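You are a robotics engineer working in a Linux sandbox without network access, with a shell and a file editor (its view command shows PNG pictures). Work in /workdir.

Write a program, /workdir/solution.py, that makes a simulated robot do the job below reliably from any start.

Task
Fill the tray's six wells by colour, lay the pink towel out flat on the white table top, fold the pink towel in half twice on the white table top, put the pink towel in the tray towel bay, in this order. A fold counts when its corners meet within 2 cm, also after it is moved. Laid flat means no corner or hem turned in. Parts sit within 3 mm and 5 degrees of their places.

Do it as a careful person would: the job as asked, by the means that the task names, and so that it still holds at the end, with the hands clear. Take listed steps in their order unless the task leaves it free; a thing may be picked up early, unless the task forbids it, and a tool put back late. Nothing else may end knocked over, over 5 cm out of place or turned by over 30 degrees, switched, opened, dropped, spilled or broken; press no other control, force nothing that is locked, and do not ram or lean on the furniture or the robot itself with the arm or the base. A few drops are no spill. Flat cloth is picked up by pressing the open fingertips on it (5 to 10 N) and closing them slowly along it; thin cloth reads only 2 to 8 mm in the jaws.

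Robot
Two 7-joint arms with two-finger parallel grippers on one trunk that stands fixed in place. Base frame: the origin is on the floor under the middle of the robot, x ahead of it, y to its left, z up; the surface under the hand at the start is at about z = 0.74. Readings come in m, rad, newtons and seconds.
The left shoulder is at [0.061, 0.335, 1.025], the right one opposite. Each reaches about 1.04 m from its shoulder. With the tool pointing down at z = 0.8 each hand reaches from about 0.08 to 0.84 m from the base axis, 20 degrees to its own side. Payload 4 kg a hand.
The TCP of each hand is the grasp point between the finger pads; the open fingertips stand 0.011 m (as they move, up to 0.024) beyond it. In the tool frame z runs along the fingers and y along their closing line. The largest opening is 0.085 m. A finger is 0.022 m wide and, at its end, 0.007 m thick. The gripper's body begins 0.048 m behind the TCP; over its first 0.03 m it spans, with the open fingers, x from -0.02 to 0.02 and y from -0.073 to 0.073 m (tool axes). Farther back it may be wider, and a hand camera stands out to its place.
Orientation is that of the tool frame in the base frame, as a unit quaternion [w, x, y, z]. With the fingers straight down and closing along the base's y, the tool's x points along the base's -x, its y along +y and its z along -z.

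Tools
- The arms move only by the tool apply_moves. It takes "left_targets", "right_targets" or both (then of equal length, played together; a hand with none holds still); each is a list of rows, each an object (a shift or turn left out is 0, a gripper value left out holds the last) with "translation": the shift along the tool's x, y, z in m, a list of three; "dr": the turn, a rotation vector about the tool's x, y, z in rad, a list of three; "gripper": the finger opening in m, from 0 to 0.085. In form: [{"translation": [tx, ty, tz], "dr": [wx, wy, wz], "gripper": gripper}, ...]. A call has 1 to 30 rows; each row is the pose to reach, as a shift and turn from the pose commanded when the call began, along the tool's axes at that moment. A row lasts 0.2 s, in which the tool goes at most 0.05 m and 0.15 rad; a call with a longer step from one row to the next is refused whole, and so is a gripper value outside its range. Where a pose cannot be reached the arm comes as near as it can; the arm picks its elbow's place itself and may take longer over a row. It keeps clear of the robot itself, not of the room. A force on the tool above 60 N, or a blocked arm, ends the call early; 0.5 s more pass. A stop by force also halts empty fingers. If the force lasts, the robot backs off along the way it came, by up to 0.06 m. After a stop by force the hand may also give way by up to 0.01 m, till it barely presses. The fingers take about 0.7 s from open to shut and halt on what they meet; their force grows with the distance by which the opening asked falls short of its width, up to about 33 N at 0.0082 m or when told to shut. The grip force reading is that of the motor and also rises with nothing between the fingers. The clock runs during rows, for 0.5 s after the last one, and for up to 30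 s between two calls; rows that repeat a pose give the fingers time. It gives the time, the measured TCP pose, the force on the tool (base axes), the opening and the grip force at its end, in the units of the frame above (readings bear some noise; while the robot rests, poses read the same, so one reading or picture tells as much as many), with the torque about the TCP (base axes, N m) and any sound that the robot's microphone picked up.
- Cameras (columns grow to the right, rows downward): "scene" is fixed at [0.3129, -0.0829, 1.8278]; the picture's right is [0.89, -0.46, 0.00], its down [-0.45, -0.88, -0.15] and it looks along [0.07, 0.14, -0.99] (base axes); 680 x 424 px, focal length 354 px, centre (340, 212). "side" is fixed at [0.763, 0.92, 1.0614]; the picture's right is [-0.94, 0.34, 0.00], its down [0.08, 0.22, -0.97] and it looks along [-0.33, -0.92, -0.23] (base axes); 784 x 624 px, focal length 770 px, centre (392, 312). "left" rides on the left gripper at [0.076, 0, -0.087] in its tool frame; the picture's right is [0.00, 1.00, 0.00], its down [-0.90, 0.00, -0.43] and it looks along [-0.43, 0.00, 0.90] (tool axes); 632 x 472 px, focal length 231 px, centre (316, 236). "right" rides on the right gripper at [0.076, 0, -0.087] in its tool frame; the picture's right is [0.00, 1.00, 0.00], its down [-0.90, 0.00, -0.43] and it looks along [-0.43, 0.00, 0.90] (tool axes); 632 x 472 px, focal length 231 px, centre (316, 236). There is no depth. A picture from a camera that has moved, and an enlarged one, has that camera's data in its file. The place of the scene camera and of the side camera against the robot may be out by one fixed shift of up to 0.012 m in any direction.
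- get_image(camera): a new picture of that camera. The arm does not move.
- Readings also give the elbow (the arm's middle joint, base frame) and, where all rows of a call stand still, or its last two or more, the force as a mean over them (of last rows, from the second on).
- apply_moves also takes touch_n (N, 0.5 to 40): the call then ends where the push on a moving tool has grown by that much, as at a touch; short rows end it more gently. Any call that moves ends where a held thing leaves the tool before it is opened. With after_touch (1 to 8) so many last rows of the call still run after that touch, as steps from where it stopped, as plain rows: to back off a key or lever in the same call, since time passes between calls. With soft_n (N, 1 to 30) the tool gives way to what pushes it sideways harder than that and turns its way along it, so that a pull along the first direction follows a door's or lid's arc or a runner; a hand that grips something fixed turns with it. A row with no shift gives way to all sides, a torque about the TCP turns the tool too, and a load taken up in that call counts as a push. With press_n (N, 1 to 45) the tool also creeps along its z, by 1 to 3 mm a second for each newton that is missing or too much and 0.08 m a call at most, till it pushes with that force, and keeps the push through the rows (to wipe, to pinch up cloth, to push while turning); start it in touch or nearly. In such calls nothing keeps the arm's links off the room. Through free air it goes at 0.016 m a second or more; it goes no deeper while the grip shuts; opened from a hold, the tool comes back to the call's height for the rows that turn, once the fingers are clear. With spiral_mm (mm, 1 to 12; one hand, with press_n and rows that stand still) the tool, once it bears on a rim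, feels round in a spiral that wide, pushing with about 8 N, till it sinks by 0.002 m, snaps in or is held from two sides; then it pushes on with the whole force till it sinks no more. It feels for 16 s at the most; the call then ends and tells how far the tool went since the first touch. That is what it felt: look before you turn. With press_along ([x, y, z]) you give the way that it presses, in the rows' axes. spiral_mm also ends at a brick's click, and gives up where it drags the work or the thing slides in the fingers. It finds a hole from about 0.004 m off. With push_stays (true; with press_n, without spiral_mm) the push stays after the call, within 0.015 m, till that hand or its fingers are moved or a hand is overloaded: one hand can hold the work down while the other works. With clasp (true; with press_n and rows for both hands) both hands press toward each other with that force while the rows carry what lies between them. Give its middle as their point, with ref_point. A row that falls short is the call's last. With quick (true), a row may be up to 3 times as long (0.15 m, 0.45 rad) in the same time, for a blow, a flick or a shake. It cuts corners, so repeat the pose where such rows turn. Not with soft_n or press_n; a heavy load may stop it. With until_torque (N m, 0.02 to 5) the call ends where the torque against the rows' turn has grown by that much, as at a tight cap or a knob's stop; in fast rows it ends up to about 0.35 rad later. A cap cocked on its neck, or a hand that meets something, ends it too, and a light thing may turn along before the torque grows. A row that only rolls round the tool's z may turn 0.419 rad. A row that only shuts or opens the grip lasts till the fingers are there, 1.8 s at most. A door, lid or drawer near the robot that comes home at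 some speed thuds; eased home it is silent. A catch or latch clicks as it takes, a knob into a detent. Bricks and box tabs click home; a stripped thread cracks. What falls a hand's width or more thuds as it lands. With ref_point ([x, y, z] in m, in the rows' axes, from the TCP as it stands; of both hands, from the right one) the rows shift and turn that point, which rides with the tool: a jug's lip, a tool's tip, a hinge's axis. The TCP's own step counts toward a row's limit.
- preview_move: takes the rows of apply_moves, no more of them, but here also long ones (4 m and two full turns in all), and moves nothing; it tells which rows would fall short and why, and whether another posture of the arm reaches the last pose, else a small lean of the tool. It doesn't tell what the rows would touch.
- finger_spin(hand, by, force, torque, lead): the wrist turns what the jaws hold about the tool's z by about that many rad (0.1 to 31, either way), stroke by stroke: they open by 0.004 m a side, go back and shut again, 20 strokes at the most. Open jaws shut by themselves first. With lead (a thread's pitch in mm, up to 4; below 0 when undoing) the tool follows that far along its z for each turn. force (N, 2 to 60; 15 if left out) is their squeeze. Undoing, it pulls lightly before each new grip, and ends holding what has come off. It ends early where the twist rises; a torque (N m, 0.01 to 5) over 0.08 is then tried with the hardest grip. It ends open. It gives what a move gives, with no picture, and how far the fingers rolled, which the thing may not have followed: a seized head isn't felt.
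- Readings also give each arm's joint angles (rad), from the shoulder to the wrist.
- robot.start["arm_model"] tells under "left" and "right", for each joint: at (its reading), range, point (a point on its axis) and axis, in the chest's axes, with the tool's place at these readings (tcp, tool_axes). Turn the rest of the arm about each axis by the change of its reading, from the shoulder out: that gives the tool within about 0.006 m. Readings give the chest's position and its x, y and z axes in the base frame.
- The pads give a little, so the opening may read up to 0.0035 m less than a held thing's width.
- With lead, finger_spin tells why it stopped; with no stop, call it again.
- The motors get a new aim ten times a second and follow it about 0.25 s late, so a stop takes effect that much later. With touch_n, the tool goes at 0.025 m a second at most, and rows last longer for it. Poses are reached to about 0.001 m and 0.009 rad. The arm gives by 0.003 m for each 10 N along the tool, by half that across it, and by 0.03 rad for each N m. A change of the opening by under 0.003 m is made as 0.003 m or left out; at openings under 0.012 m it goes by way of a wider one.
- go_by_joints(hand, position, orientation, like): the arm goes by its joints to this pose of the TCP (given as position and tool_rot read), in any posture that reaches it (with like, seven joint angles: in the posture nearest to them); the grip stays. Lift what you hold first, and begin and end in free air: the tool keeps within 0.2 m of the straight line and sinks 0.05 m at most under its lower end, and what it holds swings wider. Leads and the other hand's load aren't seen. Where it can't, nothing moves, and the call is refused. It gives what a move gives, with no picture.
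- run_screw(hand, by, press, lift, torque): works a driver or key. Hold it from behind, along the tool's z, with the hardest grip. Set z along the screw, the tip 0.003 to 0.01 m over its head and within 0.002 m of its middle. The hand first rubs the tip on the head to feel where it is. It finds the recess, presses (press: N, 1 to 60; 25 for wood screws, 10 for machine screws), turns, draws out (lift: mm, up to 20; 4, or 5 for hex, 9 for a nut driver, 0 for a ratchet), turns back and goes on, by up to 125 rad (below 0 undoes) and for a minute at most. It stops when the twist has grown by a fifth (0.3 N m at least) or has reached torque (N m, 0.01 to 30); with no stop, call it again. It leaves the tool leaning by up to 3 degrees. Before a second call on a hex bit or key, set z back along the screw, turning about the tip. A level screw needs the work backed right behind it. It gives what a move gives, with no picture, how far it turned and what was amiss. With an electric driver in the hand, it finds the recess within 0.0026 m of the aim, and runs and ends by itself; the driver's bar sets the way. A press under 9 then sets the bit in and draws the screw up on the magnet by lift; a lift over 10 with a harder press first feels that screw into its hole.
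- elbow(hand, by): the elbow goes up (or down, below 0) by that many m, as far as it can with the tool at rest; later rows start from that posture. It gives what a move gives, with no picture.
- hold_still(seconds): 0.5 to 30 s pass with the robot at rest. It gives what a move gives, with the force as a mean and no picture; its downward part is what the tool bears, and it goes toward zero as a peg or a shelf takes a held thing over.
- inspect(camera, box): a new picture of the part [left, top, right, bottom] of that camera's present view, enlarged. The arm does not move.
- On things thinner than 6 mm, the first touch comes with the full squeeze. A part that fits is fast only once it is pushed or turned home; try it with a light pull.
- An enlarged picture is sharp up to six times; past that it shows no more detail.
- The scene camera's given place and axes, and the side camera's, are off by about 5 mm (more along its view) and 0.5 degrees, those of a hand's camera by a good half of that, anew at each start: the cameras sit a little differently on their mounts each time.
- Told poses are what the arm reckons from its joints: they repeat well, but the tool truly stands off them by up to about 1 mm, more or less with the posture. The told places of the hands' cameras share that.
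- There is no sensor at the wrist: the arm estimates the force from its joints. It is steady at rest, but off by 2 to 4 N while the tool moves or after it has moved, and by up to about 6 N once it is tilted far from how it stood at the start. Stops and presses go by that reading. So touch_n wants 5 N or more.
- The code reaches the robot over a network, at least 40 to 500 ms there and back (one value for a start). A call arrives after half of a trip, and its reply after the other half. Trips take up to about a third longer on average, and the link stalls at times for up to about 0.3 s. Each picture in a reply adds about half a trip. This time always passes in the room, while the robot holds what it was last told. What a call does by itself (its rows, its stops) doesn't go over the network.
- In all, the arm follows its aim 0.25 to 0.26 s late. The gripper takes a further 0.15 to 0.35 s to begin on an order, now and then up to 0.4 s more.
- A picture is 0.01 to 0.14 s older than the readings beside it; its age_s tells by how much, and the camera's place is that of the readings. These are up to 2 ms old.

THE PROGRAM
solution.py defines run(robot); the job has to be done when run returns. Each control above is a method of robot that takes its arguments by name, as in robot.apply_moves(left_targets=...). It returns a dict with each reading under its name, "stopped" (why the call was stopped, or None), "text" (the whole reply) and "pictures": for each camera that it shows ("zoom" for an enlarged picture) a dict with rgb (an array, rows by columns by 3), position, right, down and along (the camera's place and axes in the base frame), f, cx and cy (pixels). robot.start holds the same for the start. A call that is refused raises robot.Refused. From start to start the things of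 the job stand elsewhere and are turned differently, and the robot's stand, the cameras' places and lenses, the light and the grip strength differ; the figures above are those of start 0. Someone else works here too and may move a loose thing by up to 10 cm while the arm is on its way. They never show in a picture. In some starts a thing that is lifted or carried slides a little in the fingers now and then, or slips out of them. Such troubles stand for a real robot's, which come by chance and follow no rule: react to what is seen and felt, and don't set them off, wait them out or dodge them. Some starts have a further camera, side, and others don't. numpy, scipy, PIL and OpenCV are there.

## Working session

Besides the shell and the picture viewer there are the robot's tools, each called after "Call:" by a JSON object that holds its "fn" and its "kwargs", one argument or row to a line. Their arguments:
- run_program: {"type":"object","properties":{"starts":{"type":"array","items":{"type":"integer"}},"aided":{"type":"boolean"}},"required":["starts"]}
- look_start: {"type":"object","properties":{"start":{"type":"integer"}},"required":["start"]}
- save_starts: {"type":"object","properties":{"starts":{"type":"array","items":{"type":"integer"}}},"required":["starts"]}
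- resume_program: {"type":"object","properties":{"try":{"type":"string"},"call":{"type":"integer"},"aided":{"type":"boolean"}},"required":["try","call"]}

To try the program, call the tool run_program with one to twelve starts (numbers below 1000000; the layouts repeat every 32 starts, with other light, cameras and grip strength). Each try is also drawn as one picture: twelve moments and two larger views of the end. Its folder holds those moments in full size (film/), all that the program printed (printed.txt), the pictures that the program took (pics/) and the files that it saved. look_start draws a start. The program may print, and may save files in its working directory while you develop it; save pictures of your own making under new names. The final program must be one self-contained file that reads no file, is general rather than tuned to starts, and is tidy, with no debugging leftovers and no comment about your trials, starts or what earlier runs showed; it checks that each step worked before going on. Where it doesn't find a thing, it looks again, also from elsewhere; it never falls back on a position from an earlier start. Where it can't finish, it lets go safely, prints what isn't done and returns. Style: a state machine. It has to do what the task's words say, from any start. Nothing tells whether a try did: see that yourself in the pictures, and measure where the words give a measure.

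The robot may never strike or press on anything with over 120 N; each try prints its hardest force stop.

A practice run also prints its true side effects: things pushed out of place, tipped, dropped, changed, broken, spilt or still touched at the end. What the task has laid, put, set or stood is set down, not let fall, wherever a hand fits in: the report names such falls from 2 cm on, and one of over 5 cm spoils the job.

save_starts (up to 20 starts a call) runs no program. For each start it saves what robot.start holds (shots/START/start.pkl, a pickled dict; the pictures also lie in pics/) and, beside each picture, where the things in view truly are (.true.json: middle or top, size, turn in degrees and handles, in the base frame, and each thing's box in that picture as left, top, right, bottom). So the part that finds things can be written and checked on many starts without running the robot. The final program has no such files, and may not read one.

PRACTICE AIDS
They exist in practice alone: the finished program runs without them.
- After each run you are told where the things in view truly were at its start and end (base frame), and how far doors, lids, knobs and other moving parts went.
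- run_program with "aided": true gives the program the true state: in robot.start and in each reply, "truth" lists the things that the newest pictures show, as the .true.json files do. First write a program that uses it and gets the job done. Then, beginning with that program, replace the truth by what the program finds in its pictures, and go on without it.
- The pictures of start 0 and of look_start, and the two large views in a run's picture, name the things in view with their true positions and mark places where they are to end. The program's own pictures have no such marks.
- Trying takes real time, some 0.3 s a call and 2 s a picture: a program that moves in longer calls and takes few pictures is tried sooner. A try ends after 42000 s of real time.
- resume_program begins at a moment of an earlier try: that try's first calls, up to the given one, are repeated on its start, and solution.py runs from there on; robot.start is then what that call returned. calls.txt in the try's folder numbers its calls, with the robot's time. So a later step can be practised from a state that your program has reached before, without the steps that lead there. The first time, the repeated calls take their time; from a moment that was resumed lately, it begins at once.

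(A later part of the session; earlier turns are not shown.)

View /workdir/dev/m1.png

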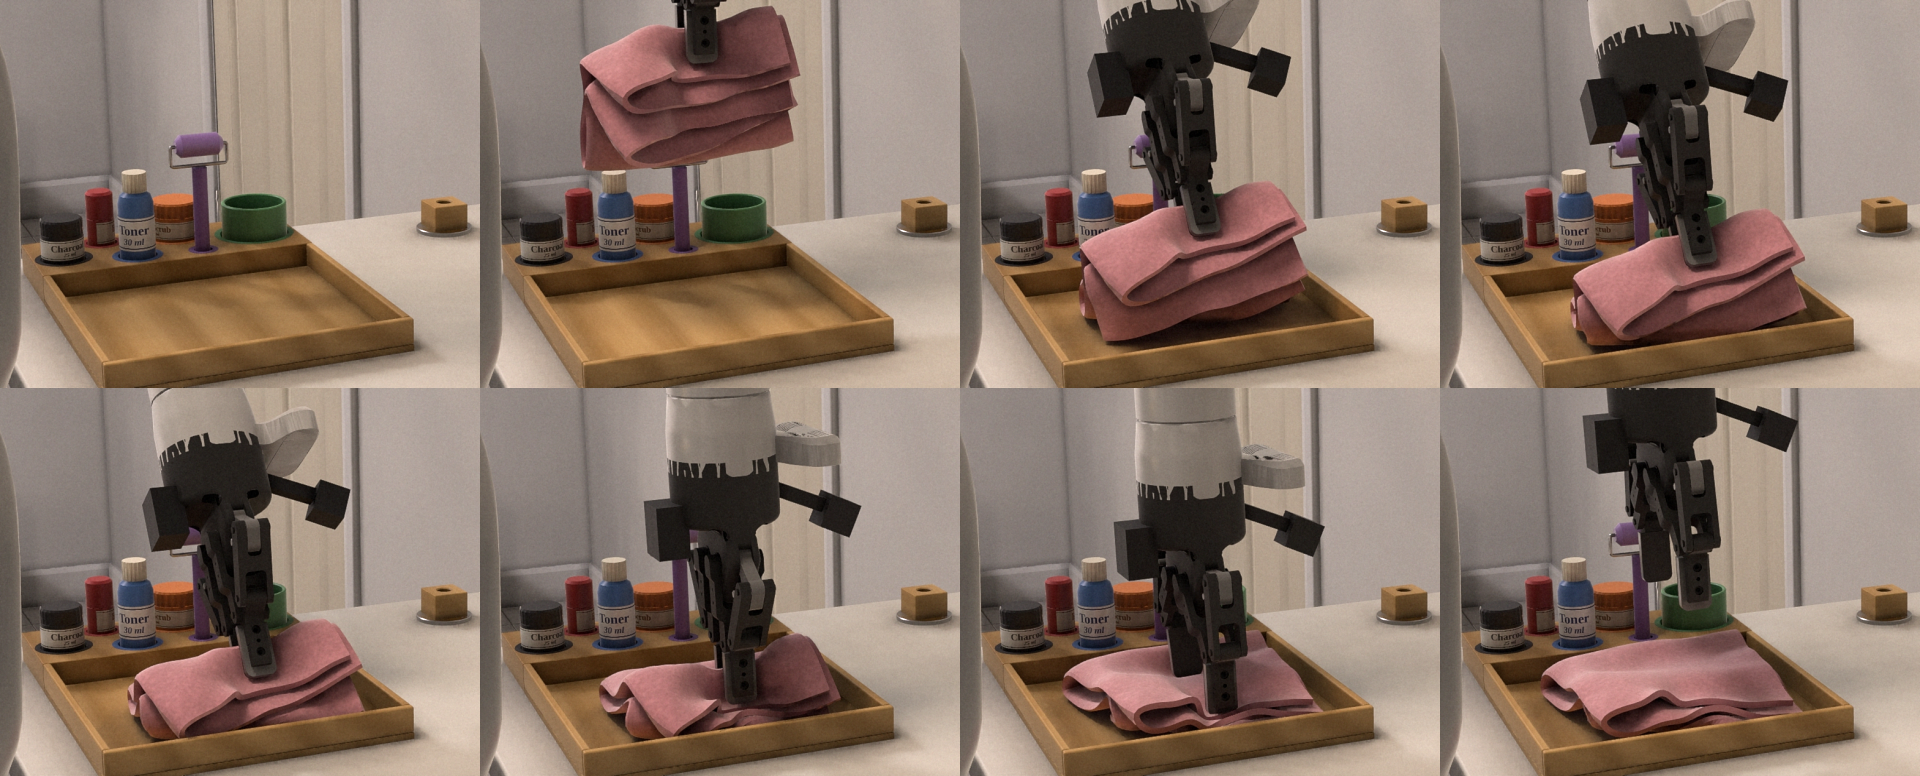

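```bash
cd /workdir; ls dev/src; wc dev/src/*
```

```text
00_head.py
10_motion.py
20_vision.py
30_things.py
35_astray.py
40_wells.py
45_rescue.py
50_relief.py
60_spread.py
70_fold.py
90_job.py
    68    240   1784 dev/src/00_head.py
   222   1195  10365 dev/src/10_motion.py
   259   1635  13212 dev/src/20_vision.py
   319   1820  15357 dev/src/30_things.py
   126    816   6470 dev/src/35_astray.py
   405   2275  21258 dev/src/40_wells.py
   168   1091   9836 dev/src/45_rescue.py
   223   1502  12164 dev/src/50_relief.py
   381   2372  20757 dev/src/60_spread.py
   346   2361  20558 dev/src/70_fold.py
    94    410   4253 dev/src/90_job.py
  2611  15717 136014 total
```

```bash
cd /workdir/dev; cat src/70*
```

```text
# ------------------------------------------------------------------ folding and stowing the towel

CREASE_X = 0.45         # where the first fold's crease is set down
# In the second fold the inner layer goes round a smaller bend than the outer one and ends up
# further out. The first fold is laid askew, so that each end of the towel takes half of that.
FAN = 0.017
SKEW = 0.0085
PAIR_LIMIT = 0.0145     # for the two corners of an end, as they will lie after the second fold
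CORNER_LIMITS = (0.017, 0.018, 0.019)       # for any two corners of the first packet, the second, and later ones
LAYINGS = 6             # of the upper layer, in one first fold

TOP_INSET, TOP_SIDE_INSET = 0.004, 0.016                            # the pinch on the upper layer
PEEL = ((0.10, 0.115), (0.15, 0.12), (0.18, 0.10))
LAY = ((0.15, 0.122), (0.11, 0.118), (0.075, 0.098), (0.047, 0.064), (0.031, 0.024))
END_INSET, END_OPENING, END_LANDING = 0.039, 0.046, 0.066           # the pinch on two layers
STACK_INSET, STACK_OPENING, STACK_FORCE = 0.055, 0.072, 14.0        # the pinch on four layers
END_FORCE = 7.5
STROKE = ((0.13, 0.10), (0.13, 0.034), (0.10, 0.028), (0.053, 0.027), (0.028, 0.030), (0.012, 0.09))
STROKE_LANES = ((0.038, 0.11), (0.13, 0.075, 0.02))
STOW = ((0.086, -0.040, 0.192, 0.0), (0.086, -0.040, 0.13, 0.0), (0.066, -0.026, 0.096, -0.15), (0.032, -0.005, 0.068, -0.3),
        (0.016, 0.006, 0.050, -0.3), (0.023, 0.003, 0.030, -0.3), (0.032, 0.0, 0.018, 0.0))
STOW_DRAW = 0.040
STOW_AIM = np.array([-0.004, BAY_SHIFT + 0.018])
SIDE_INSET = 0.050
END_APEX = (0.100, 0.098)                                           # along the strip and above the table
ONE_LAYER, TWO_LAYERS, FOUR_LAYERS = 0.0049, 0.0075, 0.0140         # bounds of the jaws' readings


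def arc(start, end, apex, shares):
    """Places on half an ellipse from one place up and over to another."""
    shares = np.asarray(shares)[:, None]
    return start + (end - start) * (1 - np.cos(shares * math.pi)) / 2 + UP * apex * np.sin(shares * math.pi)


class Folder:
    """The states that fold the towel and put it in the bay. The first fold makes a strip that
    runs along to_left and is open towards to_far."""

    def __init__(self, cloth, wells):
        self.cloth, self.arms, self.eyes, self.wells = cloth, cloth.arms, cloth.eyes, wells
        self.table_z = cloth.table_z
        self.to_left = self.to_far = None
        self.under = self.over = None   # the corners of the strip's layers, by side
        self.inset = None               # of the pinch on the upper layer, by side
        self.layings = self.end_pinches = self.packets = 0
        self.strokes = []
        self.stack = None               # the packet's corners: the lower two, the top one, and others that show

    def take_bearings(self, corners):
        self.to_left = unit(corners[1] - corners[0] + corners[2] - corners[3])
        self.to_far = -left_of(self.to_left)

    def set_cameras(self):
        """Both cameras look at a corner of the flat towel from the same place; the right one is set to agree."""
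        cloth, seen = self.cloth, {}
        corners = cloth.latest.oblong()[0]
        self.take_bearings(corners)
        ident(corners)
        for other, hand in (HANDS[::-1], HANDS):
            cloth.fly({other: cloth.aside(other)})
            cloth.fly({hand: self.at_corner("left", corners[1], 0.045, 0.082, hand=hand).but(grip=PINCH_OPENING)})
            seen[hand] = self.corners_near("left", corners[1], 1, hand=hand)
        if all(len(found) == 1 for found in seen.values()) and norm(seen["right"][0] - seen["left"][0]) < 0.01:
            note('right camera', (seen["right"][0] - seen["left"][0]) * 1000)
            self.eyes.mount["right"][:3] -= at_height(seen["right"][0] - seen["left"][0], 0.0) @ self.eyes.whole["right"].told_axes
        cloth.fly({"right": cloth.aside("right")})
        return "first fold"

    def first_fold(self):
        """Both hands lift the towel by its middle line and draw it down onto the table, crease first."""
        cloth, arms, place = self.cloth, self.arms, self.cloth.place
        corners = cloth.latest.oblong()[0]
        spots = {"left": corners[1:3].mean(0) - 0.04 * self.to_left, "right": corners[::3].mean(0) + 0.04 * self.to_left}
        yaws = {h: nearest_turn(closing_yaw(self.to_far), arms.middle_yaw(h, spots[h]), math.pi) for h in HANDS}
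        cloth.pinch({h: arms.leant_into_reach(h, tips_at(spots[h], self.table_z + LAYER, yaws[h], opening=PINCH_OPENING))
                     for h in HANDS})
        half = norm(spots["left"] - spots["right"]) / 2

        def over(back, up, lean=0.5):
            return {h: tips_at((CREASE_X + back, place[1] + side * half), self.table_z + up,
                               yaws[h] - angle_of(self.to_far), lean * FORWARD) for h, side in SIDES.items()}
        lift = [{h: tips_at(spots[h], self.table_z + up, yaws[h]) for h in HANDS} for up in (0.10, 0.18)]
        arms.go(cloth.within_reach(together([*lift, *turning(lift[-1], over(0.17, 0.18), 4)])), rest=4)
        cloth.check_hold(HANDS)
        arms.go(cloth.within_reach(together(
            [over(*at) for at in ((0.16, 0.14), (0.09, 0.10), (0.06, 0.085), (0.02, 0.05), (0.0, 0.028))])), speed=0.12)
        arms.go({h: arms.aim[h].but(grip=0.026, by=UP * 0.004) for h in HANDS})
        arms.go(cloth.within_reach(together([self.withdrawn(HANDS, 0.03), over(-0.03, 0.14, 0.3)])))
        cloth.towel_at = np.array([CREASE_X + 0.07, place[1]])
        return "check first fold"

    def withdrawn(self, hands, distance):
        return {h: self.arms.aim[h].but(by=-distance * self.arms.aim[h].rot[:, 2]) for h in hands}

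    def check_first(self):
        """Sees that the towel is a strip."""
        cloth = self.cloth
        relief = cloth.relief()
        corners, bulge, dent = relief.oblong()
        sides = norm(np.roll(corners, -1, 0) - corners)
        note('strip?', sides * 1000, bulge * 1000, dent * 1000, [relief.share_above(k * LAYER) for k in (1.5, 3, 4, 5)])
        if np.abs(sides - TOWEL_SIDE / np.array([1, 2, 1, 2])).max() > 0.04 or max(bulge, dent) > 0.025:
            raise Setback("the first fold has gone wrong")
        self.take_bearings(corners)
        self.under, self.over = None, {"left": corners[1], "right": corners[0]}
        self.inset = dict.fromkeys(HANDS, TOP_INSET)
        self.layings = self.end_pinches = 0
        return "compare corners"

    def outward(self, end):
        """The ways that the two hems face at the open corner of an end."""
        return np.array([SIDES[end] * self.to_left, self.to_far])

    def at_corner(self, end, corner, inset, up, opening=0.005, hand=None, side_inset=TOP_SIDE_INSET):
        """The pose with the fingertips inside an open corner and the camera outside it."""
        hand, outward = hand or end, self.outward(end)
        yaw = nearest_turn(angle_of(-outward[0]), self.arms.middle_yaw(hand, corner))
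        return self.arms.leant_into_reach(hand, tips_at(
            corner - [side_inset, inset] @ outward, self.table_z + up, yaw, opening=opening))

    def watching(self, end, corner):
        return self.at_corner(end, corner, 0.045, 0.082)

    def corners_near(self, end, guess, layers, reach=0.03, hand=None):
        """The corners that show near a place, that of the uppermost layer first. A lone one must not be tucked in."""
        hand, z = hand or end, self.table_z + layers * LAYER
        view = self.eyes.close_up(self.eyes.look(hand), hand, at_height(guess + np.outer([-reach - 0.02, reach], [1, 1]), z))
        found = layer_corners(view, guess, self.outward(end), z, reach)
        found = [xy for xy in found if layers > 1 or is_square(view, xy, self.outward(end), z)]
        found = hook(end, view, guess, self.outward(end), layers, reach, found)
        return found

    def top_corner(self, end, guess, hand=None):
        """The corner of the strip's upper layer. One that is known to be the lower layer's is the last choice."""
        found = self.corners_near(end, guess, 2, hand=hand)
        if not found:
            raise Setback("a corner of the towel is not where it should be")
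        return min(found, key=lambda xy: self.under is not None and norm(xy - self.under[end]) < 0.004)

    def pair_offsets(self):
        """From the lower layer's corner to the upper one's at each end, as they will lie after the second fold."""
        left, right = (self.outward(h) @ (self.over[h] - self.under[h]) for h in HANDS)
        return left + [FAN, 0.0], right

    def mark_top_hem(self, right, left, layers):
        """Tells the spreader by which hem, from a corner to the left, it can undo the folds."""
        inset = [CORNER_INSET, HEM_INSET]
        self.cloth.top_hem = (Spot(right - inset @ self.outward("right"), -self.to_far, True, layers * LAYER),
                              Spot(left - inset @ self.outward("left"), -self.to_far, layers == 2, layers * LAYER))

    def compare_corners(self):
        self.cloth.fly({h: self.watching(h, self.over[h]).but(grip=PINCH_OPENING) for h in HANDS})
        self.over = {h: self.top_corner(h, self.over[h]) for h in HANDS}
        if self.under:
            note('pairs', np.array(self.pair_offsets()) * 1000)
            if norm(self.pair_offsets()).max() < PAIR_LIMIT and norm(self.over["left"] - self.under["left"]) < CORNER_LIMITS[0]:
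                return "second fold"
        if self.layings >= LAYINGS:
            self.mark_top_hem(self.over["right"], self.over["left"], 2)
            raise Setback("the first fold's corners do not meet")
        return "match corners"

    def match_corners(self):
        """Both hands lift the upper layer's corners, see the lower ones, and lay them on these."""
        cloth, arms = self.cloth, self.arms
        self.layings += 1
        self.under = None
        cloth.nip({h: self.at_corner(h, self.over[h], self.inset[h], 2 * LAYER, PINCH_OPENING) for h in HANDS})
        tell('pinched1')
        amiss = {h: (arms.width(h) < EMPTY_JAWS) - (arms.width(h) > ONE_LAYER) for h in HANDS}
        if any(amiss.values()):
            self.inset = {h: self.inset[h] + 0.004 * amiss[h] for h in HANDS}
            cloth.let_go(HANDS, 0.05)
            return "compare corners"
        low, half_way = ({h: self.at_corner(h, self.over[h], self.inset[h] + 0.005, up) for h in HANDS} for up in (0.018, 0.04))
        arms.go({h: [half_way[h], self.watching(h, self.over[h])] for h in HANDS}, speed=0.15, rest=1)
        cloth.check_hold(HANDS)
        bared = {h: self.corners_near(h, self.over[h] + 0.005 * self.to_far, 1) for h in HANDS}
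        if not all(bared.values()):     # a hand has lifted both layers
            self.inset = {h: self.inset[h] - 0.004 * (not bared[h]) for h in HANDS}
            arms.go(together([half_way, low]), speed=0.1)
            cloth.let_go(HANDS, 0.05)
            return "compare corners"
        under = {h: bared[h][0] for h in HANDS}
        span = norm(self.over["left"] - self.over["right"])
        self.to_left = unit(under["left"] - under["right"])
        self.to_far = -left_of(self.to_left)
        middle = (under["left"] + under["right"]) / 2 - SKEW * self.to_left
        along = unit(TOWEL_SIDE * self.to_left + 2 * SKEW * self.to_far)
        goals = {h: middle + side * span / 2 * along for h, side in SIDES.items()}
        arms.go({h: [self.at_corner(h, goals[h], *at) for at in PEEL] for h in HANDS}, speed=0.15)
        arms.go({h: [self.at_corner(h, goals[h], *at) for at in LAY] for h in HANDS}, speed=0.1)
        cloth.check_hold(HANDS)
        note('laying', goals)
        tell('held1')
        arms.go({h: arms.aim[h].but(grip=0.05) for h in HANDS})
        arms.go(cloth.within_reach(together([self.withdrawn(HANDS, 0.05)])))
        self.under, self.over = under, goals
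        return "compare corners"

    def along_strip(self, xyz, lean=0.0):
        """The pose of the right hand with its fingertips at a place and its jaws closing along the strip."""
        yaw = nearest_turn(closing_yaw(self.to_left), self.arms.middle_yaw("right", self.over["left"]), math.pi)
        return self.arms.leant_into_reach("right", tips_at(xyz, xyz[2], yaw, lean * self.to_left))

    def second_fold(self):
        """The right hand turns the left end over onto the right end."""
        cloth, arms, tips = self.cloth, self.arms, self.along_strip
        left, right = ((self.under[h] + self.over[h]) / 2 for h in HANDS)
        to_left = self.to_left = unit(left - right)
        to_far = self.to_far = -left_of(to_left)
        low = at_height(left - END_INSET * to_left - SIDE_INSET * to_far, self.table_z + 2 * LAYER)
        top = at_height(low[:2] - END_APEX[0] * to_left, self.table_z + END_APEX[1])
        cloth.fly({"left": cloth.aside("left"), "right": tips(top).but(grip=END_OPENING)})
        patch = cloth.cover_round("right", right, PATCH)[0]
        cloth.nip({"right": arms.leant_into_reach("right", tips_at(low, low[2], tips(low).yaw, opening=END_OPENING))},
                  END_OPENING, END_FORCE)
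        tell('pinched2')
        self.end_pinches += 1
        if arms.width("right") < TWO_LAYERS - 0.001 * (self.end_pinches > 1):
            cloth.let_go(["right"], END_OPENING)
            self.under, self.over = None, {h: xy + 0.01 * to_left for h, xy in self.over.items()}
            return "compare corners"
        rise = arc(low, at_height(2 * top - low, low[2]), top[2] - low[2], np.arange(1, 7) / 12)
        arms.go({"right": [tips(xyz) for xyz in rise]}, speed=0.2, rest=1)
        cloth.check_hold(["right"])
        moved = 0.02 * to_left + cloth.displacement("right", patch, right + 0.02 * to_left, 0.03)
        self.stack = np.array([self.under["right"], self.over["right"]]) + moved
        tell('top2')
        end = at_height(right + moved - SIDE_INSET * to_far + END_LANDING * to_left, self.table_z + 0.035)
        fall = arc(at_height(2 * top - end, end[2]), end, top[2] - end[2], np.arange(7, 13) / 12)
        arms.go({"right": [tips(xyz, 0.96 * min(1.0, k / 5)) for k, xyz in enumerate(fall, 1)]}, speed=0.2)
        cloth.check_hold(["right"])
        tell('held2')
        arms.go({"right": arms.aim["right"].but(by=UP * 0.004, grip=0.030)})
        arms.go({"right": [self.withdrawn(["right"], 0.05)["right"], tips(at_height(end[:2] - 0.05 * to_left, self.table_z + 0.12))]})
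        tell('open2')
        cloth.towel_at = right + moved + 0.075 * (to_left - to_far)
        self.strokes = list(STROKE_LANES)
        self.packets += 1
        return "stroke"

    def stroke(self):
        """The closed fingertips push the end, which the pinch has left turned back, over into its place."""
        self.cloth.fly({"left": self.cloth.aside("left")})
        for lane in self.strokes.pop(0):
            path = [self.along_strip(at_height(self.stack.mean(0) + along * self.to_left - lane * self.to_far, self.table_z + up))
                    for along, up in STROKE]
            self.cloth.fly({"right": path[0].but(grip=0.0)}, height=0.12)
            self.arms.go({"right": path[1:]}, speed=0.09)
            tell('end2')
        return "check second fold"

    @staticmethod
    def is_packet(relief, slack=0.0):
        """Whether the towel is a square of half its side."""
        outline, bulge, dent = relief.oblong()
        sides = norm(np.roll(outline, -1, 0) - outline)
        note('packet?', sides * 1000, bulge * 1000, dent * 1000, np.array([relief.share_above(k * LAYER) for k in (5, 6, 7, 8)]))
        return np.abs(sides - (TOWEL_SIDE / 2 + LAYER)).max() < 0.02 + slack and max(bulge, dent) < 0.018

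    def packet_corners(self, hand, guess, floor=0.0):
        """The corners that show at the packet's open end: the top layer's, and those that stand out under it."""
        other = HANDS[hand == "left"]
        self.cloth.fly({other: self.cloth.aside(other)})
        pose = self.at_corner("right", guess, 0.0, 0.082 + floor, hand=hand, side_inset=0.070)
        self.cloth.fly({hand: pose.but(grip=PINCH_OPENING)})
        return np.array(self.corners_near("right", guess, 3 + floor / LAYER, 0.035, hand))

    def corners_meet(self, slack=0.0):
        gap = norm(self.stack[:, None] - self.stack).max()
        note('packet corners', ((self.stack - self.stack[:2].mean(0)) @ self.outward("right").T * 1000).round().tolist(), 'EST', gap * 1000)
        return hook2(gap) < min(CORNER_LIMITS[:self.packets][-1] + slack, CORNER_LIMITS[-1])

    def check_second(self):
        """Sees that the towel is a square packet and that its four corners meet. The lower two are known
        from before they were covered; the third stands out under the top one, unless that is turned back."""
        relief = self.cloth.relief()
        neat = self.is_packet(relief) and relief.share_above(7 * LAYER) < 0.025
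        seen = self.packet_corners("right", self.stack[:2].mean(0)) if neat else []
        if len(seen) < 2:
            if self.strokes:
                return "stroke"
            raise Setback("the second fold has gone wrong")
        self.stack = np.vstack([self.stack[:2], seen])
        if not self.corners_meet():
            self.mark_top_hem(self.stack[2], self.stack[2] + 0.14 * self.to_left, 4)
            raise Setback("the second fold's corners do not meet")
        return "stow"

    def sight_tray(self):
        self.cloth.fly({"right": self.cloth.aside("right")})
        self.wells.sight_tray()
        return self.wells.tray

    def stow(self):
        """One hand takes all four layers next to the corners and draws the packet down into the bay."""
        cloth, arms, tray = self.cloth, self.arms, self.sight_tray()
        corner = self.stack[[0, 1, 2, -1]].mean(0)
        start = corner + STACK_INSET * self.to_left - SIDE_INSET * self.to_far
        body = corner + TOWEL_SIDE / 4 * (self.to_left - self.to_far) - start
        turn = nearest_turn(angle_of(tray.rot[:2, 1]) - angle_of(self.to_left), 0)
        rot = turn_about(UP * turn)[:2, :2]
        along, across = rot @ self.to_left, rot @ self.to_far
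        end = tray.place(STOW_AIM)[:2] - rot @ body
        hand = min(HANDS, key=lambda h: max(norm(xy - arms.shoulder[h][:2]) for xy in (start, end + 0.05 * along)))
        other = HANDS[hand == "left"]
        yaw = nearest_turn(closing_yaw(self.to_left), arms.middle_yaw(hand, (start + end) / 2), math.pi)
        cloth.fly({other: cloth.aside(other)})
        cloth.nip({hand: arms.leant_into_reach(hand, tips_at(start, self.table_z + 4 * LAYER, yaw, opening=STACK_OPENING))},
                  STACK_OPENING, STACK_FORCE)
        tell('pinched3')
        if arms.width(hand) < FOUR_LAYERS:
            cloth.unpinch(hand, STACK_OPENING, -self.to_left * (STACK_OPENING - arms.width(hand)) / 2, 7.0)
            return "check second fold"
        lift = [tips_at(start + d * unit(body), self.table_z + z, yaw) for d, z in ((0.03, 0.083), (0.073, 0.198))]
        lay = [tips_at(end + a * along + b * across, self.table_z + TRAY_FLOOR + z, yaw + turn, lean * along) for a, b, z, lean in STOW]
        arms.go(cloth.within_reach({hand: lift + [lift[-1].towards(lay[0], k / 4) for k in range(1, 5)]}), speed=0.18, rest=2)
        cloth.check_hold([hand])
        tell('carried')
        arms.go(cloth.within_reach({hand: lay[1:]}), speed=0.1)
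        tell('held3')
        cloth.unpinch(hand, STACK_OPENING, -STOW_DRAW * along, 8.0)
        tell('stowed')
        self.stack = end + (self.stack - start) @ rot.T
        self.to_left, self.to_far = along, across
        cloth.towel_at = end + rot @ body
        return "check bay"

    def check_bay(self):
        """Sees that the packet lies inside the bay, and that its corners still meet."""
        tray = self.sight_tray()
        relief = self.cloth.relief()
        note('in bay', (np.abs(tray.local(relief.outline) - [0.0, BAY_SHIFT]).max(0)) * 1000, (tray.local(relief.middle) - [0.0, BAY_SHIFT]) * 1000)
        if not self.is_packet(relief, 0.005) or not tray.in_bay(relief.outline, 0.006).all():
            raise Setback("the towel does not lie neatly in the bay")
        seen = self.packet_corners("left", relief.oblong()[0][0] - 0.005 * (self.to_far - self.to_left), TRAY_FLOOR)
        if len(seen) < 2:
            raise Setback("a corner of the towel is turned back")
        moved = seen[[0, -1]].mean(0) - self.stack[[2, -1]].mean(0)
        self.stack = np.vstack([self.stack[:2] + moved, seen])
        if not self.corners_meet(slack=0.001):
            raise Setback("the towel's corners no longer meet")
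        return "check all"
```

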